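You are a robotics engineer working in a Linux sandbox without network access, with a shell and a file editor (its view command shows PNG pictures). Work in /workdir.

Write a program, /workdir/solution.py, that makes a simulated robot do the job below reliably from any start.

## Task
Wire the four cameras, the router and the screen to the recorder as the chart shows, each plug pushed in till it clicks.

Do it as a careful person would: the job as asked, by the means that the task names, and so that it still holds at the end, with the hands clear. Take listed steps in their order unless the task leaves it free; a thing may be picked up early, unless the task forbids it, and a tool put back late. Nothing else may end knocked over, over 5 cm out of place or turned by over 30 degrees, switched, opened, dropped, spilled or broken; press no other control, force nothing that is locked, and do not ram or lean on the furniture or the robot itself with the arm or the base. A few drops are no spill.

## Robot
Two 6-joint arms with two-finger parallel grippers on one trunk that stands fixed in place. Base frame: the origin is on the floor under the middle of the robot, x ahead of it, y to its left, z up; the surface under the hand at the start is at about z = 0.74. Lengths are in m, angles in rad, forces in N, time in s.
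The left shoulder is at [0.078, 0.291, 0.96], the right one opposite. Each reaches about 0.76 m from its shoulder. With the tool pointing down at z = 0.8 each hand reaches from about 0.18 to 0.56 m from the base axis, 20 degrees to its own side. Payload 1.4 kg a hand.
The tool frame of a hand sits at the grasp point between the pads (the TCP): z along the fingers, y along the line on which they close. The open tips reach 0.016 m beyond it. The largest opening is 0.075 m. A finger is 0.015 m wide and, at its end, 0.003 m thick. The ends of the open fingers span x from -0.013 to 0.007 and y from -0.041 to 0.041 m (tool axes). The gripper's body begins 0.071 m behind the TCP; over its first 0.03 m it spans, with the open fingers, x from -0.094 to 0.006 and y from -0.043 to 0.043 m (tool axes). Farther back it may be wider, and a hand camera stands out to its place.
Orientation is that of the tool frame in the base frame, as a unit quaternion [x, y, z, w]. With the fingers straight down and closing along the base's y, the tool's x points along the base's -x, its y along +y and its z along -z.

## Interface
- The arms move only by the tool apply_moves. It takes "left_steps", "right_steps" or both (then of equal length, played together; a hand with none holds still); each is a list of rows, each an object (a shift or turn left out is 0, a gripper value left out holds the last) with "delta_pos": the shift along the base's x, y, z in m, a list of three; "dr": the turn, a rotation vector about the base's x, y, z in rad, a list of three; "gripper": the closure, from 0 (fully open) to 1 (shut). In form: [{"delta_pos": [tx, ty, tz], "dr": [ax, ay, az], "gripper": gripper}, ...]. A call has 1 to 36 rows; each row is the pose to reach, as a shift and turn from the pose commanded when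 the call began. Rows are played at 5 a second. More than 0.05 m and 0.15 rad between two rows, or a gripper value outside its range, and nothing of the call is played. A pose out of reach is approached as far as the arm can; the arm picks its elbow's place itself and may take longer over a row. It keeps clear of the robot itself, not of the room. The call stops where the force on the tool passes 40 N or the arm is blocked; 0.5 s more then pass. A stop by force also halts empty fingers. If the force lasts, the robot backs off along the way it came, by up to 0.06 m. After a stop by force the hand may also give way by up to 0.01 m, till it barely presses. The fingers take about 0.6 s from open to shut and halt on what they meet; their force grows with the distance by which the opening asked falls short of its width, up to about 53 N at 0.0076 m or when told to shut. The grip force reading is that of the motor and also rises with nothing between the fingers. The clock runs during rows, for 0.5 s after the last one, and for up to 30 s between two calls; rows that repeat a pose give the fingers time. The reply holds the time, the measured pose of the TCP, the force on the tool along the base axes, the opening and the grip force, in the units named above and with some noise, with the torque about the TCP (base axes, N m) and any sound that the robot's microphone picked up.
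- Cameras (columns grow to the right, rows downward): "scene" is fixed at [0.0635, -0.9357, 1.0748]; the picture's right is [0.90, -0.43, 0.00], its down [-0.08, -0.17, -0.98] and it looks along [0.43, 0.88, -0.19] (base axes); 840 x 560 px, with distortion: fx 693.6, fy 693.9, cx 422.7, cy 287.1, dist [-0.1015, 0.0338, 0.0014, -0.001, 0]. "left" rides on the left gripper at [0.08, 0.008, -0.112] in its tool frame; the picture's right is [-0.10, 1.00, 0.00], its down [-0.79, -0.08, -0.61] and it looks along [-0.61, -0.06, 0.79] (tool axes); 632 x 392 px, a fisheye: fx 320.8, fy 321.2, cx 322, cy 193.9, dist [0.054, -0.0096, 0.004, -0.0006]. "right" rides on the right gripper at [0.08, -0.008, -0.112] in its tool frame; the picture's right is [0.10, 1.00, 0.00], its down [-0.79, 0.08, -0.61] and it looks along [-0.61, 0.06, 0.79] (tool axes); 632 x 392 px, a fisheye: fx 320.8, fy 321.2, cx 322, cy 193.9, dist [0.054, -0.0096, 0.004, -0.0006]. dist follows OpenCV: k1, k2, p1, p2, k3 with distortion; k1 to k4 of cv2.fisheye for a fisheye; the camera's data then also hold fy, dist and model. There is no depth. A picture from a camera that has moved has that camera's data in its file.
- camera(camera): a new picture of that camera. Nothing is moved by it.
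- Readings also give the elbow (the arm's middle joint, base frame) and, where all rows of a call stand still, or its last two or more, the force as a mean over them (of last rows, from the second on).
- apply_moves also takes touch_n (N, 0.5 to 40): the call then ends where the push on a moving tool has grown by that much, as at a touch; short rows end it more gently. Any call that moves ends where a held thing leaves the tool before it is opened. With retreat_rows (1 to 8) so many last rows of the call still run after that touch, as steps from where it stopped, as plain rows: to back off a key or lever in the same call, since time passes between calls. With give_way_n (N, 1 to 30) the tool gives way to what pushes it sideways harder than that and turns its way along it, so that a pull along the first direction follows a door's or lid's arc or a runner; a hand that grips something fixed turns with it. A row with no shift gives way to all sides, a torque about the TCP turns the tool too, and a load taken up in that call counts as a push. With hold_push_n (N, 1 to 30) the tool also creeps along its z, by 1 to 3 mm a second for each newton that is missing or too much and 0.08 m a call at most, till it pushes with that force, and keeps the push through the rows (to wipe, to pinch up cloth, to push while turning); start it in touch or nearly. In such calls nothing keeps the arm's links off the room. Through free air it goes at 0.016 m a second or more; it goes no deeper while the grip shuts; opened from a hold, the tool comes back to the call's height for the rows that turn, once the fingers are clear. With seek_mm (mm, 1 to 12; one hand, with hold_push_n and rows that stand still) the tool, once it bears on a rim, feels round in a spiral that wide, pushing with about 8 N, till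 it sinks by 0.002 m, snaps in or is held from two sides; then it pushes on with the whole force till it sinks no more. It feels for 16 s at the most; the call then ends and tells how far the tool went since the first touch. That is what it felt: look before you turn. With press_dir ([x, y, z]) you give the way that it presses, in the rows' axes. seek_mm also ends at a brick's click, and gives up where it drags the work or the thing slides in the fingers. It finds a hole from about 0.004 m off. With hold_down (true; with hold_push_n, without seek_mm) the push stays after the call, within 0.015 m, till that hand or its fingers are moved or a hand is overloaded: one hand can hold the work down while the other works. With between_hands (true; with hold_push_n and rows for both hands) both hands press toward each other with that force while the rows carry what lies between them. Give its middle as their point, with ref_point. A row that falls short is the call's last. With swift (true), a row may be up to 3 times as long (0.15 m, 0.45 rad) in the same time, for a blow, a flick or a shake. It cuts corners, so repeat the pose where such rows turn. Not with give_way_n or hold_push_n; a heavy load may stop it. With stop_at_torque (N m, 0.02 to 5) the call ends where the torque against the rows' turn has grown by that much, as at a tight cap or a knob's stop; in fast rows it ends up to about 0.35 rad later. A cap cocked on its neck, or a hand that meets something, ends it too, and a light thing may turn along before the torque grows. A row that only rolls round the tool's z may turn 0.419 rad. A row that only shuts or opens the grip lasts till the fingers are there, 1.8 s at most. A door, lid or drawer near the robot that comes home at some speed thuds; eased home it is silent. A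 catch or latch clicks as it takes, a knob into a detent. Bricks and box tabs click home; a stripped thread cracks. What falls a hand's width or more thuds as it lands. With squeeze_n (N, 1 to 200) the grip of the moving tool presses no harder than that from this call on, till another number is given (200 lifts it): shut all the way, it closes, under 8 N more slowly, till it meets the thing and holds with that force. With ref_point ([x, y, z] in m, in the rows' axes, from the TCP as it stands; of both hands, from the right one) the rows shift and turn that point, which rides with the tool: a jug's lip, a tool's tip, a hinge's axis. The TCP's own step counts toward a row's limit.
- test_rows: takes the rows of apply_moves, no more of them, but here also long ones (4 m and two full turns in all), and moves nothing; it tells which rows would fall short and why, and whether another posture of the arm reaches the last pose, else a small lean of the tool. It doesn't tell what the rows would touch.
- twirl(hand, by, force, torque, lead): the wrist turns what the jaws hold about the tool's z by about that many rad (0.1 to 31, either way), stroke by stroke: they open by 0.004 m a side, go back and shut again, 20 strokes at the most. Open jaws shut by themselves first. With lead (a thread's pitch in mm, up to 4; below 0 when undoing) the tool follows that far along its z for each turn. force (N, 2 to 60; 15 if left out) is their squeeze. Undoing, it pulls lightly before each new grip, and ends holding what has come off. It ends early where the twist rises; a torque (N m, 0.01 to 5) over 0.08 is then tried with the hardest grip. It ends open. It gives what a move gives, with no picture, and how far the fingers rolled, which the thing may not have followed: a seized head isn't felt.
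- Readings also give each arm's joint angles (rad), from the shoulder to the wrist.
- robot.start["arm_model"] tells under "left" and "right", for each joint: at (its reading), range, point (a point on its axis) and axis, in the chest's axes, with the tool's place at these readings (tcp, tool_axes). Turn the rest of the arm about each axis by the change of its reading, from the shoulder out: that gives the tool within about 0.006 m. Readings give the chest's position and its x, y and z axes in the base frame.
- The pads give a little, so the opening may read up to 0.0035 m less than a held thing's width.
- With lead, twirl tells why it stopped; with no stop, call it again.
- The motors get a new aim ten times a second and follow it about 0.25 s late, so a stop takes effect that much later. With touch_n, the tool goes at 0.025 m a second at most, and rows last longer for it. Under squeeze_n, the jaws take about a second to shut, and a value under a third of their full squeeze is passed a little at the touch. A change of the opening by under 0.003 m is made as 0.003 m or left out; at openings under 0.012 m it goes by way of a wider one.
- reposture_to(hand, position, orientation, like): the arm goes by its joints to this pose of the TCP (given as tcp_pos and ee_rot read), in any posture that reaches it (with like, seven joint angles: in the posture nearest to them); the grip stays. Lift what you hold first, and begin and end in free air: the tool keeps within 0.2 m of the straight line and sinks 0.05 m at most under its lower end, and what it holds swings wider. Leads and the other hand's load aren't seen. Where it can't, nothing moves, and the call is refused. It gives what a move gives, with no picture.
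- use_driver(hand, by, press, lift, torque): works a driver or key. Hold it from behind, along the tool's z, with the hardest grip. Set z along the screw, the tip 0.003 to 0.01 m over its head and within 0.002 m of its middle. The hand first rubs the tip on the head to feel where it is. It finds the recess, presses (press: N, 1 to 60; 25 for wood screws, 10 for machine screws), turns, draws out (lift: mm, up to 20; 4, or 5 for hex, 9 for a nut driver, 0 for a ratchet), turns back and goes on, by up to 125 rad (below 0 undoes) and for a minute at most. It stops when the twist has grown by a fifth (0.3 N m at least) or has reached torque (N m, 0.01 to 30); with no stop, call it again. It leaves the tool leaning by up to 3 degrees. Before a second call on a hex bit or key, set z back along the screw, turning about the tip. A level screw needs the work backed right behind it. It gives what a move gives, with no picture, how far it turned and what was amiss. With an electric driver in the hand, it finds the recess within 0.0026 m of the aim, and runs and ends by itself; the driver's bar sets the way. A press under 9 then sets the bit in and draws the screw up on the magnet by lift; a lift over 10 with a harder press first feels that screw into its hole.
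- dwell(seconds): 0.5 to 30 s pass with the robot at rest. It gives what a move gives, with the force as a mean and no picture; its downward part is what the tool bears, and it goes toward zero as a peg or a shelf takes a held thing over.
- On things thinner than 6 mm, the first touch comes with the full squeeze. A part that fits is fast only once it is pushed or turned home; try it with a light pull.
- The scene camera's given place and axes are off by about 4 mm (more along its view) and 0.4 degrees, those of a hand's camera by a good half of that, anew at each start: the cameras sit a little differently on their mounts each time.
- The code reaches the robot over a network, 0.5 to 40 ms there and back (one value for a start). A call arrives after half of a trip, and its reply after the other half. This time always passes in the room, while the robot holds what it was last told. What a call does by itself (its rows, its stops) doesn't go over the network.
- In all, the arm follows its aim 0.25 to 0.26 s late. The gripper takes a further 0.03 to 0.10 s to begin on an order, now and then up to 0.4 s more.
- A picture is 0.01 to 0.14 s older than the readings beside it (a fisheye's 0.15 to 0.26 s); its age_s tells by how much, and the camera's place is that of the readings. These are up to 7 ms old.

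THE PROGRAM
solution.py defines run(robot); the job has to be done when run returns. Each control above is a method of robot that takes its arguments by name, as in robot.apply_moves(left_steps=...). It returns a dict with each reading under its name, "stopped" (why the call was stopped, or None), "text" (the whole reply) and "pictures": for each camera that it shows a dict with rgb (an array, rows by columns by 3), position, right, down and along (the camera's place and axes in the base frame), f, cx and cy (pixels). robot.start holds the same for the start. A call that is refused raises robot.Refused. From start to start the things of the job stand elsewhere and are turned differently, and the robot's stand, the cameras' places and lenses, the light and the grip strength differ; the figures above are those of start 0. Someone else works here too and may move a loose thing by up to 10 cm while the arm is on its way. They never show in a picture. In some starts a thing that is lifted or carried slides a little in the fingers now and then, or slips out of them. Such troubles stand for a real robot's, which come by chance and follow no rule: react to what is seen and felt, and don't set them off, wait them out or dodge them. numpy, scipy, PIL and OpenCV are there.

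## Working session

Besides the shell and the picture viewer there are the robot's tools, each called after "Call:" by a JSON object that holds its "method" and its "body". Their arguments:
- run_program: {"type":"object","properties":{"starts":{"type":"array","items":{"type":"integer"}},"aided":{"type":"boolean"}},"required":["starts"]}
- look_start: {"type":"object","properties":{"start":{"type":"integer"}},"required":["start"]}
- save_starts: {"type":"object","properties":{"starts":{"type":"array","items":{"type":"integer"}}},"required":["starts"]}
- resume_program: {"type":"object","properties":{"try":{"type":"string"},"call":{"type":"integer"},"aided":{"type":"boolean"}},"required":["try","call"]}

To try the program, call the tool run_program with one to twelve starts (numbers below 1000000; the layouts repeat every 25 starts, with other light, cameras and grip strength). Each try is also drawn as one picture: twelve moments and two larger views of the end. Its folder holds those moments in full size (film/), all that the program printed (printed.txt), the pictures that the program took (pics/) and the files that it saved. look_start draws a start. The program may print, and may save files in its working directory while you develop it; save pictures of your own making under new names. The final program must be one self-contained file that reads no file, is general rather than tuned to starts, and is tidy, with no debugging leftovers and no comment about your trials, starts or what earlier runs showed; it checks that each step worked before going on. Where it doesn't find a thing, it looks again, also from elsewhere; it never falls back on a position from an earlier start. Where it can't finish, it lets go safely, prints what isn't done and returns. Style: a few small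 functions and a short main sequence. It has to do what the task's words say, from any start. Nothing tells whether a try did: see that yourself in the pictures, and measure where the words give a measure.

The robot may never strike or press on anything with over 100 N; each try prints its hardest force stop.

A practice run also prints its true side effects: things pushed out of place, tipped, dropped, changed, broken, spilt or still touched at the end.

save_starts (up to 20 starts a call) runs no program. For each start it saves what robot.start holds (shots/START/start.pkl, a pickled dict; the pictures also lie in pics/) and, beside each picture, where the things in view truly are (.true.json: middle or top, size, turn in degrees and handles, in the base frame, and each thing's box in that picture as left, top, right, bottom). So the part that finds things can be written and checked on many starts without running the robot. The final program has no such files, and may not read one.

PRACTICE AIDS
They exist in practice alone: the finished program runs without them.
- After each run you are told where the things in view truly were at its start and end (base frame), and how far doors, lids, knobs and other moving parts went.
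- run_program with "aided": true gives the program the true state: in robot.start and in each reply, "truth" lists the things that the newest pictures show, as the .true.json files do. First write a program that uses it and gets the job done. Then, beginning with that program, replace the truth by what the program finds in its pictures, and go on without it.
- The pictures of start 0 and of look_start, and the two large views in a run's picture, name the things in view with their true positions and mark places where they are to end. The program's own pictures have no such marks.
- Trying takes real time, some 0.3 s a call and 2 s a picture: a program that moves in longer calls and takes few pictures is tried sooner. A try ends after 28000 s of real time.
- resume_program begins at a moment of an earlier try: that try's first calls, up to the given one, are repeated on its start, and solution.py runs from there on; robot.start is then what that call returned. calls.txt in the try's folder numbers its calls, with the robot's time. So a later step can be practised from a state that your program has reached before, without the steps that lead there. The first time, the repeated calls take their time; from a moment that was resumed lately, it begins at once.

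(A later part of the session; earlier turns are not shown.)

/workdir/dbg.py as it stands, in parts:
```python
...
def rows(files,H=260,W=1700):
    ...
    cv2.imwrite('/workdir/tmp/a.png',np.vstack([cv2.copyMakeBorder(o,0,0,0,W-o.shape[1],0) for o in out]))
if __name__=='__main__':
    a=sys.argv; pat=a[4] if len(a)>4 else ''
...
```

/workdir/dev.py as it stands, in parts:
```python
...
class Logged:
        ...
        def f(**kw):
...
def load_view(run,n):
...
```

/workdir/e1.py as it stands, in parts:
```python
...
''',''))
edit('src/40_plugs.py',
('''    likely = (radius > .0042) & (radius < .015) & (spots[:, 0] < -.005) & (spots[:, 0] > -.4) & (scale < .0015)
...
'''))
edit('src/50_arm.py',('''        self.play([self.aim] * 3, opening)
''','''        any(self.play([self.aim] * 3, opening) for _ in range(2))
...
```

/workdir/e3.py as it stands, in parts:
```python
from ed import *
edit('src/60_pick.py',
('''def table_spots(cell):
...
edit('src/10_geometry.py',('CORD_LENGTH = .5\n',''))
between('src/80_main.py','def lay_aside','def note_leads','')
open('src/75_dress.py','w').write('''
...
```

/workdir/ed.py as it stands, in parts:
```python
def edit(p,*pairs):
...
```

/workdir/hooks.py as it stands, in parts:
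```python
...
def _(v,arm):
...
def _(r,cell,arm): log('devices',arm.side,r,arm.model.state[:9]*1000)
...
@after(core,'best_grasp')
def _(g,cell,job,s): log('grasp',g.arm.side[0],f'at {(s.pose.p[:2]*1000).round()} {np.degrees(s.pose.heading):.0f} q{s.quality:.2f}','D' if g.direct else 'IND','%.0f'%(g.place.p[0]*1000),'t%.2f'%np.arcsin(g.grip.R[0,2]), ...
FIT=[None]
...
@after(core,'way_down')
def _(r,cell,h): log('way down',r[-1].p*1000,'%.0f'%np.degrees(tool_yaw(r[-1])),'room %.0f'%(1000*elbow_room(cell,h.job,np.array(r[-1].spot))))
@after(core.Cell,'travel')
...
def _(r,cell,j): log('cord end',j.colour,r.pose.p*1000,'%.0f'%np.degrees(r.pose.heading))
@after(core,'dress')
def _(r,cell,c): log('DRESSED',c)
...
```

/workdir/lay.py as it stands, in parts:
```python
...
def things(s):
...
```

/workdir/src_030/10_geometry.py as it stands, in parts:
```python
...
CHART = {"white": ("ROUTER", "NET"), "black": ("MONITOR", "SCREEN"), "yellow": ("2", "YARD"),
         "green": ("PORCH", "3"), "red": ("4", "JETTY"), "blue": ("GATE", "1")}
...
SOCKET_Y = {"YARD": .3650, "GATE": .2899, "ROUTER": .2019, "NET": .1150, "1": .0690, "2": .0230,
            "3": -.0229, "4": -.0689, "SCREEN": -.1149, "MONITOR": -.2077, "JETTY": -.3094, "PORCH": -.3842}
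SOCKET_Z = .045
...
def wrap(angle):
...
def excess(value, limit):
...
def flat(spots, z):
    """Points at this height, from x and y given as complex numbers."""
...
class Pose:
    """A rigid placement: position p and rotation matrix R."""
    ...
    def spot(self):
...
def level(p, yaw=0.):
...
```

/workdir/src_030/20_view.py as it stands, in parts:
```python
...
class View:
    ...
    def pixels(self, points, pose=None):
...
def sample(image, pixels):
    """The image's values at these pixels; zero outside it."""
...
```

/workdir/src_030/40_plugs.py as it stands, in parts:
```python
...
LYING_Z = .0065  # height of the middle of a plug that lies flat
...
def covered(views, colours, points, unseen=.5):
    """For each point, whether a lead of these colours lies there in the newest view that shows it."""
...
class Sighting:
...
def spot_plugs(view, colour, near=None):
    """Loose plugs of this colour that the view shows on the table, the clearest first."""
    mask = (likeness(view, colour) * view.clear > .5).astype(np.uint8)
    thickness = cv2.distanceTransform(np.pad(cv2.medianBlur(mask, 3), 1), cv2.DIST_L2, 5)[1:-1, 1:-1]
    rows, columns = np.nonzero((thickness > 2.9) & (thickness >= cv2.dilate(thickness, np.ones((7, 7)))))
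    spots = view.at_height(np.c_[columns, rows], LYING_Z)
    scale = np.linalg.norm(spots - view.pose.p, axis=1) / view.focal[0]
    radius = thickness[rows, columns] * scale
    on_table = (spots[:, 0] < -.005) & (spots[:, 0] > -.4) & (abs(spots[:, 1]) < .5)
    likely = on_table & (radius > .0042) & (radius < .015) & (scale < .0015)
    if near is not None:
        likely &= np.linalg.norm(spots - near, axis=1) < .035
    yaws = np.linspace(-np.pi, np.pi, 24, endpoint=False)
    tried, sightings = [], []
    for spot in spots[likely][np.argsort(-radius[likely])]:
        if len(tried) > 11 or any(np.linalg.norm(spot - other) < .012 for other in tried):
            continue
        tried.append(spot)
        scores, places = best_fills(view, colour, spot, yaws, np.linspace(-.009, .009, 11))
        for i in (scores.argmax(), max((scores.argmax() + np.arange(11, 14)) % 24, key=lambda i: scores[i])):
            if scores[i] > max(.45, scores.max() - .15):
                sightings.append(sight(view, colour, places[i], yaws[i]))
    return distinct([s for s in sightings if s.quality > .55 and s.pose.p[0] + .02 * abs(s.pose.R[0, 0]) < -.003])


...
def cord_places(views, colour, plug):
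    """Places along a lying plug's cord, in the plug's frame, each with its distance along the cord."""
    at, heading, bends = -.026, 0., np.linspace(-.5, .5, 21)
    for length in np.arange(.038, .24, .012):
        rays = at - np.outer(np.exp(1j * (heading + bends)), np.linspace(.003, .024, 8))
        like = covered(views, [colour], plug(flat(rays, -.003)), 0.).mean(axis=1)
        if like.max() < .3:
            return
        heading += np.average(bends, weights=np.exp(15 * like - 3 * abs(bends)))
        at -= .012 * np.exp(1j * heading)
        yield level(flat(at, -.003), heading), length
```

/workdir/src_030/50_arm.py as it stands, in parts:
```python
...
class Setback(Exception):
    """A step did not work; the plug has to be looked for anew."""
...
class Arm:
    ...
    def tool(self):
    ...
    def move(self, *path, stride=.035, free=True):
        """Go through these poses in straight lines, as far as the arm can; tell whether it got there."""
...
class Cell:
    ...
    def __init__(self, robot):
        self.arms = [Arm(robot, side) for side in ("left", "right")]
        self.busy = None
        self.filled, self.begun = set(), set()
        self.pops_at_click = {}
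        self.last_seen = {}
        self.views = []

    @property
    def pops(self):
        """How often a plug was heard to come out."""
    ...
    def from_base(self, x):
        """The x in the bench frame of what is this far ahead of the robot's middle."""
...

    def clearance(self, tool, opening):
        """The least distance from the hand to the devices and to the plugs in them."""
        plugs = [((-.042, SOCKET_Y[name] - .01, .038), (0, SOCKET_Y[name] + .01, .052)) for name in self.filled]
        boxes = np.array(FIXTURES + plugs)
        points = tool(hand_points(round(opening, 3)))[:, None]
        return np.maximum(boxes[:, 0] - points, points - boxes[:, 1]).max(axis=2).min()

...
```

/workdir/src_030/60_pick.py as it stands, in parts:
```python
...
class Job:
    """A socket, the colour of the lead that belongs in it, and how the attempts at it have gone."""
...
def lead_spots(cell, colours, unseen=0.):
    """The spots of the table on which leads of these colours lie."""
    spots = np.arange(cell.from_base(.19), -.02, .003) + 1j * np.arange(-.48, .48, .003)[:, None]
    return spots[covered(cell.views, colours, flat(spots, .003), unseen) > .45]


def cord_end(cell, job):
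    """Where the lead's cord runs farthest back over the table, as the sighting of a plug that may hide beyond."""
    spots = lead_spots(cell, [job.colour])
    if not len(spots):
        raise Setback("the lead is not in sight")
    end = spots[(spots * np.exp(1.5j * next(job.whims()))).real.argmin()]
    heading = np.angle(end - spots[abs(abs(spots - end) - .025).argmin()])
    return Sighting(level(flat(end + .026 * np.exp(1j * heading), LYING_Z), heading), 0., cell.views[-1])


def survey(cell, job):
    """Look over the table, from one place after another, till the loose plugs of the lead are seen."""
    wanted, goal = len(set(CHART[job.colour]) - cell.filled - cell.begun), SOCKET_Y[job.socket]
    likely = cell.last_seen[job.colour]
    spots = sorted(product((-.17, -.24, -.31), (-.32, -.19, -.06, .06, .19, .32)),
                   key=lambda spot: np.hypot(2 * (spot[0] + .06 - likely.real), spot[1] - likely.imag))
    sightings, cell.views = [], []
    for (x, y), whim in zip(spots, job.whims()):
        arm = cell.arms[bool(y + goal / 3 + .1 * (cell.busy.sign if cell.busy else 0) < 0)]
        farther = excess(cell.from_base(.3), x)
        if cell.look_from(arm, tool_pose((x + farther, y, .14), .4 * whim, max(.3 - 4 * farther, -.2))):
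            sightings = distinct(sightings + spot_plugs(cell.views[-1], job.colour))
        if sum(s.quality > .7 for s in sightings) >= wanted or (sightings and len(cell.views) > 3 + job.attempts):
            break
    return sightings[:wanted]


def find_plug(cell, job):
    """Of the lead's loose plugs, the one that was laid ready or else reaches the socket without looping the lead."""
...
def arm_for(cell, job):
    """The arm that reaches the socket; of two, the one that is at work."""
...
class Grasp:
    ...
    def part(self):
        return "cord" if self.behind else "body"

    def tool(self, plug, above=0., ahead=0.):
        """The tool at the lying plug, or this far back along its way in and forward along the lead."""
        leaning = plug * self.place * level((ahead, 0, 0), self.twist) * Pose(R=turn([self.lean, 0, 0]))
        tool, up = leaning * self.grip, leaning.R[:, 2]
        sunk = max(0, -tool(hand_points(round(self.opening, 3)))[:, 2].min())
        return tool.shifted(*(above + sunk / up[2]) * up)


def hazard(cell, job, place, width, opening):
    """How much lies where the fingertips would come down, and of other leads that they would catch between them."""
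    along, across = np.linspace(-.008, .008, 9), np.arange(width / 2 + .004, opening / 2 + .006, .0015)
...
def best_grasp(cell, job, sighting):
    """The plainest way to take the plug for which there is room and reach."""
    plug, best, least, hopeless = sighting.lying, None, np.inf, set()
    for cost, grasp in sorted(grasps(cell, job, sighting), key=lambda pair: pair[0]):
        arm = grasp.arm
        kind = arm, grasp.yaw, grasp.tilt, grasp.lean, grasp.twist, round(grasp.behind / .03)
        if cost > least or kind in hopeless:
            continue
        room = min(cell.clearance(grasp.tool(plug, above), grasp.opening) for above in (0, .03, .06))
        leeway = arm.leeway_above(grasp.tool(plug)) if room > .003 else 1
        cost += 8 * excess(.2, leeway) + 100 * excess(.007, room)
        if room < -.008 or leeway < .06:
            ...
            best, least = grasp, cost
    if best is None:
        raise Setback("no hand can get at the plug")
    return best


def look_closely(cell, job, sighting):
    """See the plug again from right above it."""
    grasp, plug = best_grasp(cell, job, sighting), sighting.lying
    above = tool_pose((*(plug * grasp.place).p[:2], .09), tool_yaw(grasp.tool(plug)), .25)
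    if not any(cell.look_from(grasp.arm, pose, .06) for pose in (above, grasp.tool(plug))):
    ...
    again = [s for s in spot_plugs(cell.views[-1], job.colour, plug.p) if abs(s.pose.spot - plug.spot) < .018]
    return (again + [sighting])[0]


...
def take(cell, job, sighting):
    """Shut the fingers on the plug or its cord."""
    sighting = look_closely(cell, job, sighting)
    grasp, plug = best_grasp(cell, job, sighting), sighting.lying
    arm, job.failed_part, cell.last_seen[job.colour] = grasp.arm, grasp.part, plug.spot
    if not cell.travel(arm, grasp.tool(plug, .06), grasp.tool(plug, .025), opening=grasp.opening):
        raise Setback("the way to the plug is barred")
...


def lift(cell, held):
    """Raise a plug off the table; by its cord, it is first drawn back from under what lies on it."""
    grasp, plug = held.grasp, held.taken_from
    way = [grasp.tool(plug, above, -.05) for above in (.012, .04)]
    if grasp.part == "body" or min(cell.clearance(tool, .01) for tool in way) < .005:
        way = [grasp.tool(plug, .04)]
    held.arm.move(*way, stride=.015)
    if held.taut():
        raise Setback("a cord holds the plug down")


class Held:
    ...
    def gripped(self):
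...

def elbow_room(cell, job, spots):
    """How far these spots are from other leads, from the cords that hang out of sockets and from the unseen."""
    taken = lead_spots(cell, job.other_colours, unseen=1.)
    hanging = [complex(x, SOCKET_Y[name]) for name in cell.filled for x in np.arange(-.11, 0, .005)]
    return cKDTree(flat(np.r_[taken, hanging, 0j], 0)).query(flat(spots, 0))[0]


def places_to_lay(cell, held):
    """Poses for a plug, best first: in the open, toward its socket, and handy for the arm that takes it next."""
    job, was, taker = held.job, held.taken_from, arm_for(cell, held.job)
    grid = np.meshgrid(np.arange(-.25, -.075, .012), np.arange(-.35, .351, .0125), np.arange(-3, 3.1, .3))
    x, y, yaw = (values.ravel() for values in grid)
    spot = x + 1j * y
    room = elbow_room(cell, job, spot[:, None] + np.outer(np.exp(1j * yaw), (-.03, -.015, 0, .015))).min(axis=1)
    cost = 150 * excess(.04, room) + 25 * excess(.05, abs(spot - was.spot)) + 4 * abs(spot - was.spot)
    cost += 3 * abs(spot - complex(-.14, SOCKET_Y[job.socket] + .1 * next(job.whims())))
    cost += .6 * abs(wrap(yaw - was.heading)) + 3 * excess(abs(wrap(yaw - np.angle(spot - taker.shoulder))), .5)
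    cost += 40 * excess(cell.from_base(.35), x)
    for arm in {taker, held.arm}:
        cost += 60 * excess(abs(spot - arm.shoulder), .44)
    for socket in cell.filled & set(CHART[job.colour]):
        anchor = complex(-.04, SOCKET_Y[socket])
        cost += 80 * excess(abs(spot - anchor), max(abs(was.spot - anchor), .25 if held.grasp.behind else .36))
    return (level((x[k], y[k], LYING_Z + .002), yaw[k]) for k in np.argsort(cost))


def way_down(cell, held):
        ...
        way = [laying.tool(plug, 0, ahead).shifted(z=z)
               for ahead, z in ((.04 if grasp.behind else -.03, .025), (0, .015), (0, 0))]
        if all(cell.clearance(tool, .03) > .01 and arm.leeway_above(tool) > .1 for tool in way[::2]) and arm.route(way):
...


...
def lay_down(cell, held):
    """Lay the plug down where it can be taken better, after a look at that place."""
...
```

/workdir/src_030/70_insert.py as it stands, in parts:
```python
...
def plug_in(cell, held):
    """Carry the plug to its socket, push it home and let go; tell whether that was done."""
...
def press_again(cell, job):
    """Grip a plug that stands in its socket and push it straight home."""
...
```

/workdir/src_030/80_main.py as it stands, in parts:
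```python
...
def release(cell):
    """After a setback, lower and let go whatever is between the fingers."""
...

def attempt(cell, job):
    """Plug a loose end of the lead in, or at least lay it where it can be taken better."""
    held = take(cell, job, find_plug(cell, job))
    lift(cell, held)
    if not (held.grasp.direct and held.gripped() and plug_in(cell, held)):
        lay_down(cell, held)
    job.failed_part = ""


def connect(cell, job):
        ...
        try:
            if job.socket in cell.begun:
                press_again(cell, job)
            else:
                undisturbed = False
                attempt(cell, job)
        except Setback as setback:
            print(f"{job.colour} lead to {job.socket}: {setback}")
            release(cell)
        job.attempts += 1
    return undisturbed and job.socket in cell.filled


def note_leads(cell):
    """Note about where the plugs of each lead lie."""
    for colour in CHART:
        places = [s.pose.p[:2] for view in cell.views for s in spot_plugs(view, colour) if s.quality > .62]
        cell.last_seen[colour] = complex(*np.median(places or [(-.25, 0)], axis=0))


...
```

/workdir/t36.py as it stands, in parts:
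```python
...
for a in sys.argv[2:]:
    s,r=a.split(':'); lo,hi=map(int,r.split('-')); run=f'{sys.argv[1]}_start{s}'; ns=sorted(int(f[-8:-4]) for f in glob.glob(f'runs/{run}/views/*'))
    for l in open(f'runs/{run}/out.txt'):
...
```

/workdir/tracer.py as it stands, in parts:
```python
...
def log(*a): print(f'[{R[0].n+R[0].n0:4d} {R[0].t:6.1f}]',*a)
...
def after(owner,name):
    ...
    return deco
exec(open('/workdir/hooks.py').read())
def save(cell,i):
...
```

```bash
cd /workdir && python3 -c "
from lay import *
for s in (0,3,10): print([(n,p) for n,p in things(s) if 'plug' not in n and 'lead' not in n])"; cat src/10_geometry.py | sed -n 1,125p; sed -n 1,161p src/20_view.py | cut -c1-150
```

```text
[]
[]
[]
"""Wire four cameras, a router and a screen to a recorder.

Everything is planned in the bench frame: its origin lies on the table under the middle of the
recorder's front, x points into the devices, y to the left and z up.  Each arm learns where it
truly is in that frame from the labels and sockets that its hand camera sees.
"""
from collections import Counter
from dataclasses import dataclass, replace
from functools import cached_property, lru_cache
from itertools import combinations, pairwise, product

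import cv2
import numpy as np
from scipy.ndimage import maximum_filter1d
from scipy.spatial import cKDTree
from scipy.spatial.transform import Rotation

# The chart: the colour of each lead, and the two sockets that it joins.  MONITOR is the screen's own socket.
# The leads are wired in this order: first those that lie under the sockets, then the one with the least slack.
CHART = {"white": ("ROUTER", "NET"), "black": ("MONITOR", "SCREEN"), "yellow": ("2", "YARD"),
         "green": ("PORCH", "3"), "red": ("4", "JETTY"), "blue": ("GATE", "1")}

# The row of devices: y of each socket, all at one height in the plane x = 0.
SOCKET_Y = {"YARD": .3650, "GATE": .2899, "ROUTER": .2019, "NET": .1150, "1": .0690, "2": .0230,
            "3": -.0229, "4": -.0689, "SCREEN": -.1149, "MONITOR": -.2077, "JETTY": -.3094, "PORCH": -.3842}
SOCKET_Z = .045
WIDE_OPEN = .075


# ---------------------------------------------------------------- geometry

def turn(vector):
    return cv2.Rodrigues(np.asarray(vector, float))[0]


def turn_vector(matrix):
    return Rotation.from_matrix(matrix).as_rotvec()


def unit(v):
    return v / (np.linalg.norm(v, axis=-1, keepdims=True) + 1e-12)


def wrap(angle):
    return (angle + np.pi) % (2 * np.pi) - np.pi


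def excess(value, limit):
    return np.maximum(0, value - limit)


def flat(spots, z):
    """Points at this height, from x and y given as complex numbers."""
    return np.stack([spots.real, spots.imag, np.full(np.shape(spots), z)], axis=-1)


class Pose:
    """A rigid placement: position p and rotation matrix R."""

    def __init__(self, p=(0, 0, 0), R=np.eye(3)):
        self.p, self.R = np.array(p, float), R

    def __mul__(self, other):
        return Pose(self.p + self.R @ other.p, self.R @ other.R)

    def __call__(self, points):
        return np.asarray(points) @ self.R.T + self.p

    def inverse(self):
        return Pose(-self.p @ self.R, self.R.T)

    def shifted(self, x=0., y=0., z=0.):
        return Pose(self.p + (x, y, z), self.R)

    def nudged(self, step):
        """This pose after a shift and a turn (six numbers) in its own axes."""
        return self * Pose(step[:3], turn(step[3:]))

    def step_to(self, other):
        between = self.inverse() * other
        return np.r_[between.p, turn_vector(between.R)]

    @property
    def spot(self):
        return complex(*self.p[:2])

    @property
    def heading(self):
        return np.arctan2(self.R[1, 0], self.R[0, 0])


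def level(p, yaw=0.):
    return Pose(p, turn([0, 0, yaw]))


def tool_pose(p, yaw, tilt):
    """The fingers point down, then swing forward by tilt; forward is the direction yaw."""
    return Pose(p, turn([0, 0, yaw]) @ turn([0, np.pi - tilt, 0]))


def tool_yaw(tool):
    return np.arctan2(-tool.R[0, 1], tool.R[1, 1])


def slopes(function, x, h=1e-5):
    """The value of a vector function and its Jacobian."""
    value = function(x)
    return value, np.stack([(function(x + h * e) - value) / h for e in np.eye(len(x))], axis=1)


def robust_fit(misfit, x, information, rounds=6):
    """Minimise misfit (in standard deviations) with a Gaussian prior about zero; outliers fade."""
    for k in range(rounds):
        e, J = slopes(misfit, x)
        scale = max(2., 1.5 * np.median(abs(e))) if k < rounds - 2 else 2.
        w = 1 / (1 + (e / scale) ** 2)
        known = J.T @ (J * w[:, None]) + information
        x = x - np.linalg.solve(known, J.T @ (w * e) + information @ x)
    return x, np.linalg.inv(known)


def peak_offset(a, b, c):
    return (a - c) / (2 * (a - 2 * b + c) - 1e-9)


# ---------------------------------------------------------------- pictures

def finger_corners(side, opening):
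    """Corners of a hull round one finger (side is 1 or -1), in the tool frame."""
    hull = np.array([(.006, 0, .016), (.006, .003, .016), (-.003, 0, .016), (-.003, .003, .016),
                     (.003, 0, -.071), (.003, .026, -.056), (.003, .026, -.068), (-.07, 0, -.071)])
    return (hull + (0, opening / 2, 0)) * (1, side, 1)


class View:
    """A picture of a hand camera with its lens and its place in the bench frame."""

    def __init__(self, picture, pose, mount, opening):
        self.rgb = picture["rgb"]
        self.focal = np.array([picture["f"], picture["fy"]])
        self.centre = np.array([picture["cx"], picture["cy"]])
        self.lens = np.array(picture["dist"], float)
        self.pose, self.mount, self.opening = pose, mount, opening
        self.marks, self.likenesses, self.leads = [], {}, {}

    def pixels(self, points, pose=None):
        pose = pose or self.pose
        v = (np.asarray(points) - pose.p) @ pose.R
        r = np.hypot(v[..., 0], v[..., 1]) + 1e-12
        a = np.arctan2(r, v[..., 2])
        bent = a * np.polyval(np.r_[self.lens[::-1], 1], a * a)
        return v[..., :2] * (bent / r)[..., None] * self.focal + self.centre

    def rays(self, pixels):
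        v = (np.asarray(pixels) - self.centre) / self.focal
        a = bent = np.linalg.norm(v, axis=-1, keepdims=True) + 1e-12
        for _ in range(4):
            a = bent / np.polyval(np.r_[self.lens[::-1], 1], a * a)
        return np.concatenate([v / bent * np.sin(a), np.cos(a)], axis=-1) @ self.pose.R.T

    def at_height(self, pixels, z):
        rays = self.rays(pixels)
        return self.pose.p + rays * (z - self.pose.p[2]) / np.minimum(rays[..., 2:], -1e-3)

    @cached_property
    def grey(self):
        return cv2.cvtColor(self.rgb, cv2.COLOR_RGB2GRAY).astype(np.float32)

    @cached_property
    def smooth(self):
        return cv2.GaussianBlur(self.rgb.astype(np.float32), (0, 0), .7)

    @cached_property
    def shades(self):
        return np.log(self.smooth + 10)

    @cached_property
    def clear(self):
        """1 where the camera looks past its own gripper, else 0."""
        mask = np.ones(self.rgb.shape[:2], np.uint8)
        body = [(x, y, z) for x in (-.094, -.04, .006) for y in np.linspace(-.046, .046, 5) for z in (-.069, -.11)]
        for part in (finger_corners(1, self.opening), finger_corners(-1, self.opening), body):
            cv2.fillConvexPoly(mask, cv2.convexHull(self.pixels(part, self.mount).round().astype(np.int32)), 0)
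        return cv2.erode(mask, np.ones((7, 7), np.uint8)).astype(np.float32)


def sample(image, pixels):
    """The image's values at these pixels; zero outside it."""
    where = np.asarray(pixels, np.float32)
    values = cv2.remap(image, where.reshape(len(where), -1, 2), None, cv2.INTER_LINEAR)
    return values.reshape(where.shape[:-1] + image.shape[2:])


# ---------------------------------------------------------------- the fronts of the devices

# Print on the fronts: text, y and z of its middle, width and height (mm); light ink 1, dark ink -1.
PRINT = [("YARD", 365.6, 65.05, 40, 10.6, -1), ("GATE", 290.1, 65.1, 40, 10.6, -1),
         ("ROUTER", 201.8, 65, 40, 7, -1), ("NET", 114.8, 65.2, 33, 11.6, 1), ("1", 68.9, 65.1, 8.5, 11.6, 1),
         ("2", 23.5, 65.15, 8.5, 11.6, 1), ("3", -22.6, 64.75, 8.7, 11.6, 1), ("4", -69.1, 64.75, 9.3, 11.6, 1),
         ("SCREEN", -114.4, 65.1, 40, 7, 1), ("SCREEN", -207.35, 65, 40, 7, 1),
         ("JETTY", -309.15, 65, 40, 9, -1), ("PORCH", -384, 65.05, 40, 8, -1), ("4", 43.3, 15.9, 7, 8.7, 1),
         ("CAMERA", 9, 16.2, 54.5, 8.7, 1), ("RECORDER", -57.9, 16.1, 71, 8.7, 1)]
# The typeface: blank before, width of and blank after each letter, in thousandths of its size.
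LETTERS = dict(A=(25, 672, 25), C=(41, 651, 30), D=(67, 613, 42), E=(67, 561, 39), G=(41, 681, 56),
               H=(67, 588, 67), J=(15, 475, 66), M=(67, 699, 67), N=(67, 588, 67), O=(41, 695, 42),
               P=(67, 566, 34), R=(67, 635, 20), S=(29, 599, 39), T=(11, 589, 11), U=(60, 601, 61),
               Y=(17, 633, 17))
DOTS = 8  # dots per millimetre in the drawings of the marks


def draw_letter(letter):
    sheet = np.zeros((160, 160), np.uint8)
    cv2.putText(sheet, letter, (20, 110), cv2.FONT_HERSHEY_SIMPLEX, 3.4, 255, 15)
    if letter == "1":
        cv2.line(sheet, (38, 110), (76, 110), 255, 13)
    x, y, w, h = cv2.boundingRect(sheet)
    return sheet[y:y + h, x:x + w] / 255


def draw_word(text, width, height):
    ends = np.cumsum([LETTERS.get(letter, (40, 476, 40)) for letter in text]).reshape(-1, 3)[:, :2]
    ends = ((ends - ends.min()) / np.ptp(ends) * width * DOTS).round().astype(int)
    sheet = np.zeros((int(height * DOTS), ends.max()))
    for letter, (a, b) in zip(text, ends):
        sheet[:, a:b] = cv2.resize(draw_letter(letter), (b - a, len(sheet)), interpolation=cv2.INTER_AREA)
    return sheet


def draw_socket(name):
    width, height = (15.2, 5.8) if name in CHART["black"] else (13, 9.3)
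    rim, hole = (-.3, -1) if name in ("YARD", "GATE", "ROUTER", "JETTY", "PORCH") else (.8, -.3)
    return np.pad(np.full((int(height * DOTS), int(width * DOTS)), float(hole)), 7, constant_values=rim)


def with_margin(sheet):
    spare = [int(np.ceil(n / DOTS / 2 + 2)) * 2 * DOTS - n for n in sheet.shape]
    return np.pad(sheet, [(n // 2, n - n // 2) for n in spare]).astype(np.float32)


@lru_cache(None)
def front_marks():
    """Every label and socket, as its place in the bench frame and a drawing of it."""
    words = [((.0003, y / 1000, z / 1000), ink * draw_word(text, w, h)) for text, y, z, w, h, ink in PRINT]
    sockets = [((0, y, SOCKET_Z), draw_socket(name)) for name, y in SOCKET_Y.items()]
    return [(np.array(place), with_margin(sheet)) for place, sheet in words + sockets]


def match_mark(view, place, drawing, reach, grain):
    """Where on the front plane the view shows this mark, within reach (mm across and up), or None."""
    half = np.array(drawing.shape) / DOTS / 2000
    probe = view.pixels(place + [(0, 0, 0), (0, .001, 0), (0, 0, .001)])
    blur = np.linalg.norm(np.linalg.inv((probe[1:] - probe[0]).T), axis=1)
    if reach[0] < 20:
        area = [(0, a * half[1], b * half[0]) for a in np.linspace(-1, 1, 7) for b in (-1, 1)]
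        if blur.max() > 2.6 or sample(view.clear, view.pixels(place + area)).min() < .5:
            return None
    blur = np.minimum(blur, 2) * DOTS * .9
    wanted = cv2.GaussianBlur(drawing, (0, 0), sigmaX=blur[0], sigmaY=blur[1], borderType=cv2.BORDER_REPLICATE)
    wanted = cv2.resize(wanted, None, fx=1 / DOTS / grain, fy=1 / DOTS / grain, interpolation=cv2.INTER_AREA)
    spare = (np.array(reach) / grain).astype(int)
    y, z = np.meshgrid(*[((n - 1) / 2 - np.arange(n)) * grain / 1000 for n in wanted.shape[::-1] + 2 * spare])
    seen = sample(view.grey, view.pixels(place + np.dstack([0 * y, y, z])))
    score = cv2.matchTemplate(seen, wanted, cv2.TM_CCOEFF_NORMED)
    _, best, _, (i, j) = cv2.minMaxLoc(score)
    if best < .65 or not (0 < i < 2 * spare[0] and 0 < j < 2 * spare[1]):
        return None
    at = np.array([i + peak_offset(*score[j, i - 1:i + 2]), j + peak_offset(*score[j - 1:j + 2, i])])
    return place + np.r_[0, (spare - at) * grain / 1000]


def match_marks(view, reach, grain):
    """Marks that the view shows and that agree with one another: their places and their pixels."""
    pairs = [(place, match_mark(view, place, drawing, reach, grain)) for place, drawing in front_marks()]
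    pairs = np.array([pair for pair in pairs if pair[1] is not None]).reshape(-1, 2, 3)
    if reach[0] > 5:
        a, b = (pairs[..., 1] + 1j * pairs[..., 2]).T
        agreed = np.zeros(len(a), bool)
        for i, j in combinations(range(len(a)), 2):
            stretch = (b[i] - b[j]) / (a[i] - a[j])
            near = abs(b[i] + stretch * (a - a[i]) - b) < .005
            if abs(stretch - 1) < .2 and near.sum() > agreed.sum():
                agreed = near
        pairs = pairs[agreed]
    return pairs[:, 0], view.pixels(pairs[:, 1])
```

```bash
cd /workdir && cat > t42.py <<'EOF'
# top-down maps incl. table edge: t42.py run:lo-hi ...
from dev import *
from dbg import rows
import glob
def top(run,lo,hi,zz=.0,zmin=.1):
    ns=[k for k in sorted(int(f[-8:-4]) for f in glob.glob(f'runs/{run}/views/*')) if lo<=k<=hi]
    x,y=np.meshgrid(np.arange(.02,-.46,-.002),np.arange(.6,-.6,-.002),indexing='ij'); P=np.dstack([x,y,x*0+zz]); im=np.zeros(P.shape,np.uint8); best=np.full(x.shape,0.)
    for n in ns:
        v=load_view(run,n)
        if v.pose.p[2]<zmin: continue
        px=v.pixels(P); d=np.linalg.norm(P-v.pose.p,axis=2); w=v.pose.p[2]/d**3*(sample(v.clear,px)>.9); m=w>best; im[m]=sample(v.rgb,px)[m][:,::-1]; best=np.maximum(best,w)
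    for xx in (-.3,-.35,-.4): im[int((.02-xx)/.002),::8]=(255,255,0)
    cv2.putText(im,f'{run} {lo}-{hi}',(3,22),0,.7,(0,255,0),2); return im
if __name__=='__main__':
    ims=[]
    for a in sys.argv[1:]:
        r,s=a.split(':'); lo,hi=map(int,s.split('-')); ims.append(top(r.replace('/','_start'),lo,hi))
    rows(ims,225)
EOF
python3 t42.py 030/115:333-660 030/124:0-300 030/110:0-300 030/118:0-300 030/101:0-300 030/102:0-300 030/108:0-300 030/111:0-300 030/113:0-300 030/116:0-300 030/120:0-300 030/122:0-300; grep -h devices runs/030*/out.txt | grep left | cut -c1-120
```

```text
[  11   23.2] devices left True [ -0.6  -2.1   6.3 -40.1  27.8 -78.7 510.3 -83.3 734.5]
[  11   23.4] devices left True [ -0.4   1.8   4.7  55.3 -15.1  -6.9 435.3 -45.  739.5]
[  11   23.5] devices left True [   2.3   -0.5    7.8   27.7   36.6  -63.9  494.3 -135.4  739.4]
[  11   23.3] devices left True [ -1.   -1.7   5.   67.3 -37.9  36.3 480.6 -49.4 741.8]
[  11   23.9] devices left True [  1.5   6.2  14.8 -23.3  36.2   3.5 503.9 -82.6 738.1]
[  11   22.9] devices left True [ -1.4   1.1  12.7 -23.1  36.4 -39.6 553.8 -31.1 738.9]
[  11   23.1] devices left True [  0.8   0.1   9.4 -64.5  22.7   0.3 562.6 -87.6 735.6]
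[  11   23.2] devices left True [  11.1   -2.3    9.8    7.9   43.2   48.6  544.7 -140.7  739.5]
[  11   22.8] devices left True [  0.5   0.7  19.2  12.5  11.5 -59.1 541.6 -37.2 738.2]
[  11   23.8] devices left True [ -22.6    7.4    4.7   12.9  -41.1  -51.7  503.2 -187.8  740.1]
[  11   23.0] devices left True [ -1.5   1.5   9.8  32.2 -16.3  -1.5 539.2 -44.8 738.7]
[  11   23.3] devices left True [ -0.   -1.5   8.3   7.1   1.1  33.7 446.8 -92.6 738.6]
```

View /workdir/tmp/a.png

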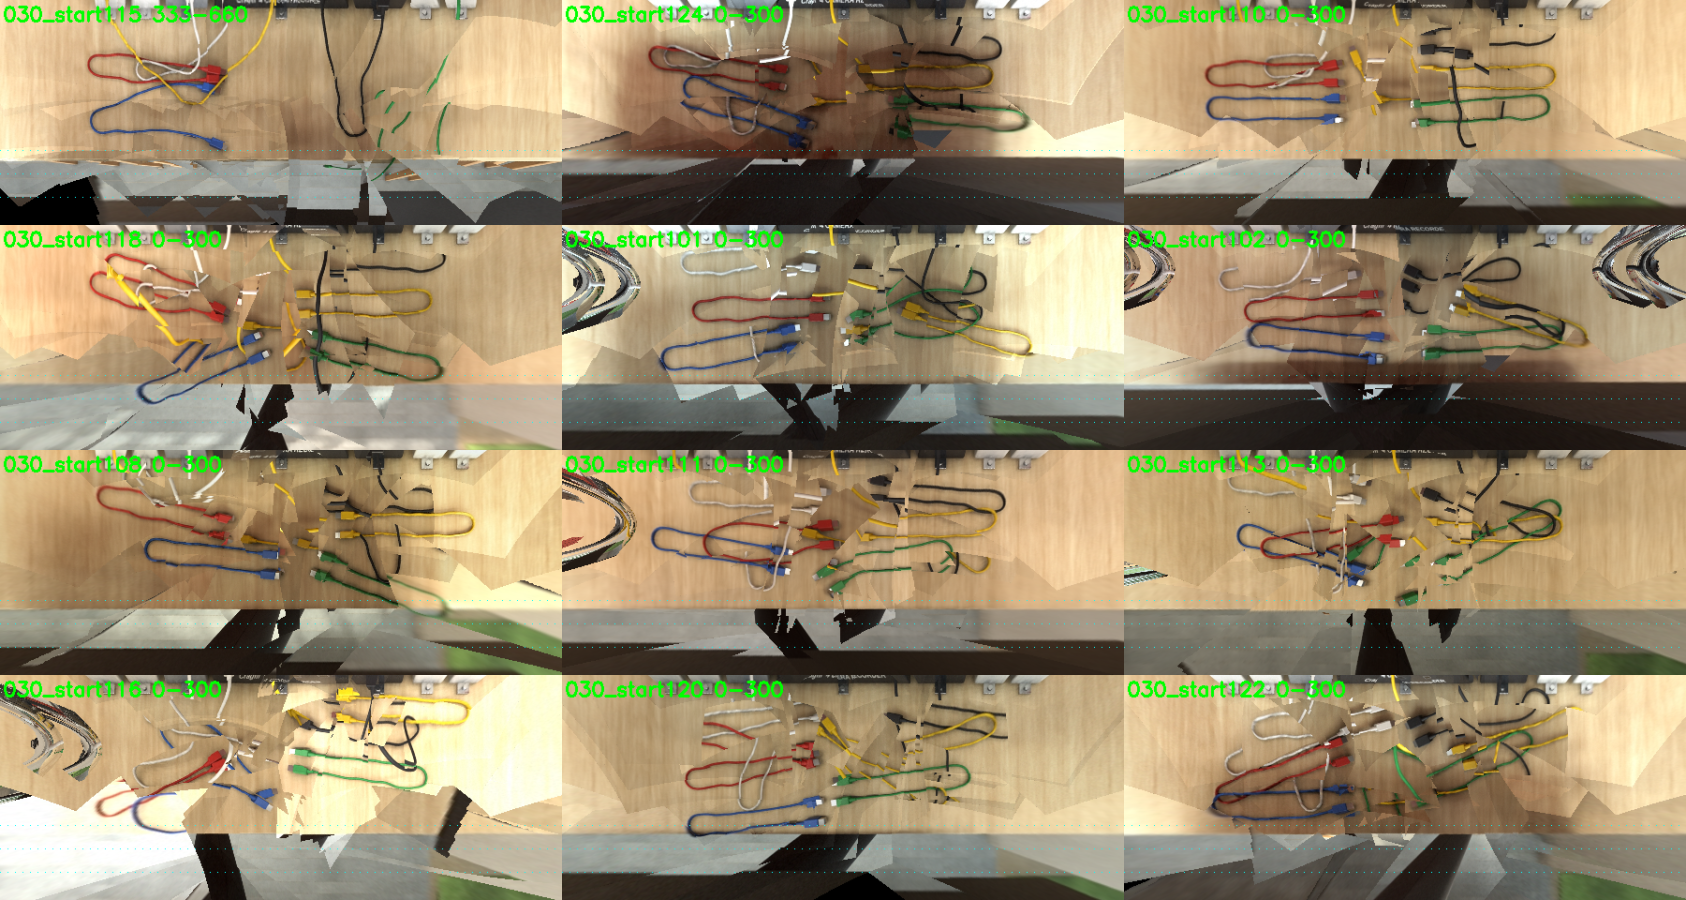

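```bash
cd /workdir && cat ed.py && python3 - <<'EOF'
from ed import *
edit('src/10_geometry.py',('SOCKET_Z = .045\n','SOCKET_Z = .045\nTABLE_EDGE = -.32  # x of the near edge\nCORD_LENGTH = .48\n'))
edit('src/40_plugs.py',
 ('(spots[:, 0] > -.4)','(spots[:, 0] > TABLE_EDGE)'),
 ('''    for length in np.arange(.038, .24, .012):
        rays = at - np.outer(np.exp(1j * (heading + bends)), np.linspace(.003, .024, 8))
        like = covered(views, [colour], plug(flat(rays, -.003)), 0.).mean(axis=1)
''','''    for length in np.arange(.038, .37, .012):
        rays = plug(flat(at - np.outer(np.exp(1j * (heading + bends)), np.linspace(.003, .024, 8)), -.003))
        like = np.where(rays[..., 0] > TABLE_EDGE, covered(views, [colour], rays, 0.), .4).mean(axis=1)
'''),
 ('''        yield level(flat(at, -.003), heading), length
''','''        if plug(flat(at, 0))[0] > TABLE_EDGE + .015:
            yield level(flat(at, -.003), heading), length
'''))
edit('src/50_arm.py',
 ('''        self.views = []

    @property
    def pops''','''        self.views, self.sightings = [], []

    @property
    def pops'''),
 ('''    def clearance(self, tool, opening):''','''    def anchors(self, colour):
        """Where the cord of this lead leaves its plugs that are home."""
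        return [complex(-.04, SOCKET_Y[socket]) for socket in CHART[colour] if socket in self.filled]

    def clearance(self, tool, opening):'''))
edit('src/60_pick.py',
 ('''    @property
    def anchor(self):
        """Where the cord leaves a plug that is home."""
        return complex(-.04, SOCKET_Y[self.socket])
''','''    def astray(self, y):
        """How far this y is beyond the middle, seen from the side on which the lead is wired."""
        return -y * np.sign(SOCKET_Y[self.socket])
'''),
 ('np.arange(cell.from_base(.19), -.02, .003)','np.arange(TABLE_EDGE + .005, -.02, .003)'),
 ('''    heading = np.angle(end - spots[abs(abs(spots - end) - .025).argmin()])
    return Sighting(level(flat(end + .026 * np.exp(1j * heading), LYING_Z), heading), 0., cell.views[-1])
''','''    heading = np.angle(end - spots[abs(spots - end) < .035].mean())
    hanging = sum(excess(CORD_LENGTH, abs(end - anchor)) for anchor in cell.anchors(job.colour))
    plug = end + (.026 + hanging * (end.real < TABLE_EDGE + .01)) * np.exp(1j * heading)
    return Sighting(level(flat(plug, LYING_Z), heading), 0., cell.views[-1])
'''),
 ('''            break
    return sightings[:wanted]
''','''            break
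    cell.sightings = sightings[:wanted]
    return cell.sightings
'''),
 ('''        return "cord" if self.behind else "body"
''','''        return "cord" if self.behind else "body"

    @property
    def trails(self):
        """Whether the plug is too far along the cord to be lifted, so that it can only be dragged."""
        return self.behind > .29

    @property
    def hoist(self):
        """How high the hand has to be for the plug to hang free."""
        return .025 if self.trails else max(.025, .8 * self.behind)
'''),
 ('''    """The plainest way to take the plug for which there is room and reach."""''','''    """The plainest way to take the plug for which there is room and reach, or None."""'''),
 ('''    if best is None:
        raise Setback("no hand can get at the plug")
    return best
''','''    return best
'''),
 ('''    """See the plug again from right above it."""
    grasp, plug = best_grasp(cell, job, sighting), sighting.lying
''','''    """See the plug again from right above it; returns that sighting and the way to take the plug."""
    grasp, plug = best_grasp(cell, job, sighting), sighting.lying
    if grasp is None:
        raise Setback("no hand can get at the plug")
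'''),
 ('''    return (again + [sighting])[0]
''','''    closer = (again + [sighting])[0]
    better = best_grasp(cell, job, closer)
    return (closer, better) if better else (sighting, grasp)
'''),
 ('''    sighting = look_closely(cell, job, sighting)
    grasp, plug = best_grasp(cell, job, sighting), sighting.lying
    arm, job.failed_part, cell.last_seen[job.colour] = grasp.arm, grasp.part, plug.spot
''','''    sighting, grasp = look_closely(cell, job, sighting)
    arm, plug = grasp.arm, sighting.lying
    job.failed_part, cell.last_seen[job.colour] = grasp.part, plug.spot
'''),
 ('''    way = [grasp.tool(plug, above, -.05) for above in (.012, .04)]
    if grasp.part == "body" or min(cell.clearance(tool, .01) for tool in way) < .005:
        way = [grasp.tool(plug, .04)]
    held.arm.move(*way, stride=.015)
''','''    pulls = (np.clip(grasp.hoist, .05, .1), .05) if grasp.part == "cord" else ()
    ways = [[grasp.tool(plug, above, -pull) for above in (.012, .04)] for pull in pulls]
    free = [way for way in ways if all(cell.clearance(tool, .01) > .005 for tool in way)]
    held.arm.move(*(free[0] if free else [grasp.tool(plug, .04)]), stride=.015)
'''),
 ('''def elbow_room(cell, job, spots):
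    """How far these spots are from other leads, from the cords that hang out of sockets and from the unseen."""
    taken = lead_spots(cell, job.other_colours, unseen=1.)
    hanging = [complex(x, SOCKET_Y[name]) for name in cell.filled for x in np.arange(-.11, 0, .005)]
    return cKDTree(flat(np.r_[taken, hanging, 0j], 0)).query(flat(spots, 0))[0]
''','''def elbow_room(cell, held, spots):
    """How far these spots are from other leads and plugs, from cords that hang out of sockets and from the unseen."""
    taken = lead_spots(cell, held.job.other_colours, unseen=1.)
    taken = taken[taken.real > cell.from_base(.19)]
    hanging = [complex(x, SOCKET_Y[name]) for name in cell.filled for x in np.arange(-.11, 0, .005)]
    twin = [(s.lying * Pose((-back, 0, 0))).spot for s in cell.sightings for back in (0, .03, .06)
            if abs(s.pose.spot - held.taken_from.spot) > .014]
    return cKDTree(flat(np.r_[taken, hanging, twin, 0j], 0)).query(flat(spots, 0))[0]
'''),
 ('''    job, was, taker = held.job, held.taken_from, arm_for(cell, held.job)
''','''    job, grasp, was, taker = held.job, held.grasp, held.taken_from, arm_for(cell, held.job)
'''),
 ('''    spot = x + 1j * y
    room = elbow_room(cell, job, spot[:, None]''','''    spot = x + 1j * y
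    hand = spot - grasp.behind * np.exp(1j * yaw)
    room = elbow_room(cell, held, spot[:, None]'''),
 ('''    cost += 40 * excess(cell.from_base(.35), x)
    for arm in {taker, held.arm}:
        cost += 60 * excess(abs(spot - arm.shoulder), .44)
    for socket in cell.filled & set(CHART[job.colour]):
        anchor = complex(-.04, SOCKET_Y[socket])
        cost += 80 * excess(abs(spot - anchor), max(abs(was.spot - anchor), .25 if held.grasp.behind else .36))
''','''    cost += 40 * excess(cell.from_base(.35), x) + 80 * excess(job.astray(y), .05)
    cost += 60 * excess(abs(spot - taker.shoulder), .44) + 60 * excess(abs(hand - held.arm.shoulder), .44)
    cost += 30 * grasp.trails * abs(wrap(yaw - np.angle(was.spot - spot))) + 300 * excess(abs(hand.real + .18), .11)
    for anchor in cell.anchors(job.colour):
        cost += 80 * excess(abs(hand - anchor), max(abs(held.retreat.spot - anchor), .22 if grasp.behind else .36))
        cost += 300 * excess(np.hypot(abs(hand - anchor), grasp.hoist - SOCKET_Z), CORD_LENGTH - grasp.behind)
'''),
 ('((.04 if grasp.behind else -.03, .025), (0, .015), (0, 0))]','((.04 if grasp.behind else -.03, grasp.hoist), (0, .015), (0, 0))]'))
edit('src/80_main.py',
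 ('''def note_leads(cell):''','''def gather(cell, job):
    """Bring plugs from the far side to the middle, where the loops of other leads will not close round them."""
    while job.attempts < 4:
        far = [s for s in survey(cell, job) if job.astray(s.pose.p[1]) > .095]
        if not far:
            break
        with setbacks_handled(cell, job):
            lay_down(cell, lift(cell, take(cell, job, far[job.attempts % len(far)])))


def note_leads(cell):'''),
 ('''def attempt(cell, job):
    """Plug a loose end of the lead in, or at least lay it where it can be taken better."""
    held = take(cell, job, find_plug(cell, job))
    lift(cell, held)
    if not (held.grasp.direct and held.gripped() and plug_in(cell, held)):
        lay_down(cell, held)
    job.failed_part = ""
''','''@contextmanager
def setbacks_handled(cell, job):
    """One attempt, after which the hands are empty whether it worked or not."""
    try:
        yield
        job.failed_part = ""
    except Setback as setback:
        print(f"{job.colour} lead to {job.socket}: {setback}")
        release(cell)
    job.attempts += 1


def fetch(cell, job):
    """Plug a loose end of the lead in, or at least lay it where it can be taken better."""
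    held = lift(cell, take(cell, job, find_plug(cell, job)))
    if not (held.grasp.direct and held.gripped() and plug_in(cell, held)):
        lay_down(cell, held)
'''),
 ('''        try:
            if job.socket in cell.begun:
                press_again(cell, job)
            else:
                undisturbed = False
                attempt(cell, job)
        except Setback as setback:
            print(f"{job.colour} lead to {job.socket}: {setback}")
            release(cell)
        job.attempts += 1
''','''        with setbacks_handled(cell, job):
            if job.socket in cell.begun:
                press_again(cell, job)
            else:
                undisturbed = False
                fetch(cell, job)
'''),
 ('''        note_leads(cell)
''','''        note_leads(cell)
        for job in (Job(colour, sockets[0]) for colour, sockets in CHART.items()):
            if job.astray(cell.last_seen[job.colour].imag) > .08:
                gather(cell, job)
'''))
edit('src/60_pick.py',('''        raise Setback("a cord holds the plug down")
''','''        raise Setback("a cord holds the plug down")
    return held
'''))
edit('src/10_geometry.py',('from dataclasses','from contextlib import contextmanager\nfrom dataclasses'))
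edit('hooks.py',("elbow_room(cell,h.job,","elbow_room(cell,h,"),("def _(g,cell,job,s): log('grasp'","def _(g,cell,job,s): log('no grasp') if g is None else log('grasp'"),
 ("@after(core,'dress')","@after(core,'note_leads')\ndef _(r,cell): log('leads',{k:'%.0f,%.0f'%(v.real*1000,v.imag*1000) for k,v in cell.last_seen.items()})\n@after(core,'gather')\ndef _(r,cell,j): log('GATHERED',j.colour,j.attempts,[f'{(s.pose.p[:2]*1000).round()}' for s in cell.sightings])\n@after(core,'dress')"))
EOF
sh build.sh; python3 smoke.py; cat t38.py; cat t16.py | head -40
```

```text
def edit(p,*pairs):
    s=open(p).read()
    for a,b in pairs:
        assert s.count(a)==1,(p,a,s.count(a)); s=s.replace(a,b)
    open(p,'w').write(s)
def between(p,a,b,new):
    s=open(p).read(); i=s.index(a); j=s.index(b,i) if b else len(s); open(p,'w').write(s[:i]+new+s[j:])
# offline check of dress on 016 views
from dev import *
import glob,re
for d in sorted(glob.glob('runs/016_*')):
    class Rb: pass
    rb=Rb(); rb.start=calls(d)[0][2]; cell=Cell(rb)
    L=open(d+'/out.txt').read().split('\n'); k=[i for i,l in enumerate(L) if '=====' in l]
    dv=[l for l in L if 'devices' in l][0]; x=float(re.findall(r'-?\d+\.\d*',dv)[-3])/1000
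    for a in cell.arms: a.model.state[6]=x
    lo=int(L[k[4]][1:5]); hi=[int(l[1:5]) for l in L[k[4]:] if '] grasp' in l][1]
    cell.views=[load_view(d[5:],n) for n in sorted(int(f[-8:-4]) for f in glob.glob(d+'/views/*')) if lo<n<=hi]
    cell.filled={'NET','ROUTER','SCREEN','MONITOR'}
    for job,arm in zip((Job('white','NET'),Job('black','SCREEN')),cell.arms):
        t=time.time(); r=best_swing(cell,job,Grasp(arm,.028,tilt=.1)); print(d,'%.2f'%x,job.colour,r and [show(p) for p in r],'%.1f'%(time.time()-t))
from dev import *
from dbg import rows
import glob
ims=[]
for run,st,n,cols in (('016_start20',20,17,('blue','green')),('016_start24',20,17,('blue','red')),('016_start1',None,375,('yellow','blue')),('016_start10',None,423,('yellow','blue'))):
  st=st or max(k for k in (int(f.split('_')[-1][:-4]) for f in glob.glob(f'runs/{run}/state*')) if k<=n)
  cell=pickle.load(open(f'runs/{run}/state_{st}.pkl','rb'))[0]
  N=[k for k in sorted(int(f[-8:-4]) for f in glob.glob(f'runs/{run}/views/*')) if k<=n]
  cell.views=[load_view(run,k) for k in N[-(6 if n<20 else 2):]]
  sp=table_spots(cell); im=np.dstack([covered(cell.views,CHART,flat(sp,.003))*255]*3).astype(np.uint8); im=cv2.resize(im,None,fx=2,fy=2)
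  px=lambda p:(int((p[0]-sp[0,0].real)/.0015),int((p[1]+.48)/.0015))
  for c in cols:
   for so in CHART[c]:
    for fp in ('','body'):
     job=Job(c,so,failed_part=fp); S=distinct([s for v in cell.views for s in spot_plugs(v,c)])
     s=min(S[:2],key=lambda s:s.pose.p[0]) if S else cord_end(cell,job); t=time.time()
     try: g=best_grasp(cell,job,s)
     except Setback as e: print(e); continue
     t1=time.time(); h=Held(job,g,s.lying,(g.place*g.grip).inverse()); w=way_down(cell,h)
     print(run,c,so,(s.pose.p[:2]*1000).round(),g.arm.side,'%.3f'%g.behind,g.tilt,g.yaw,g.lean,g.twist,'%.3f'%g.opening,g.direct,'%.1fs'%(t1-t),len(g.arm.route([g.tool(s.lying,.06),g.tool(s.lying,.025)]) or []),'lay',(w[-1].p*1000).round(),'%.0f'%np.degrees(tool_yaw(w[-1])),'%.1fs'%(time.time()-t1))
     cv2.arrowedLine(im,px(w[-1].p),px(w[-1]((-.03,0,0))),(0,0,255),1); cv2.circle(im,px(g.tool(s.lying).p),3,(0,255,0))
  ims.append(im.transpose(1,0,2)[::-1,::-1].copy())
rows(ims,260)smoke ok
```

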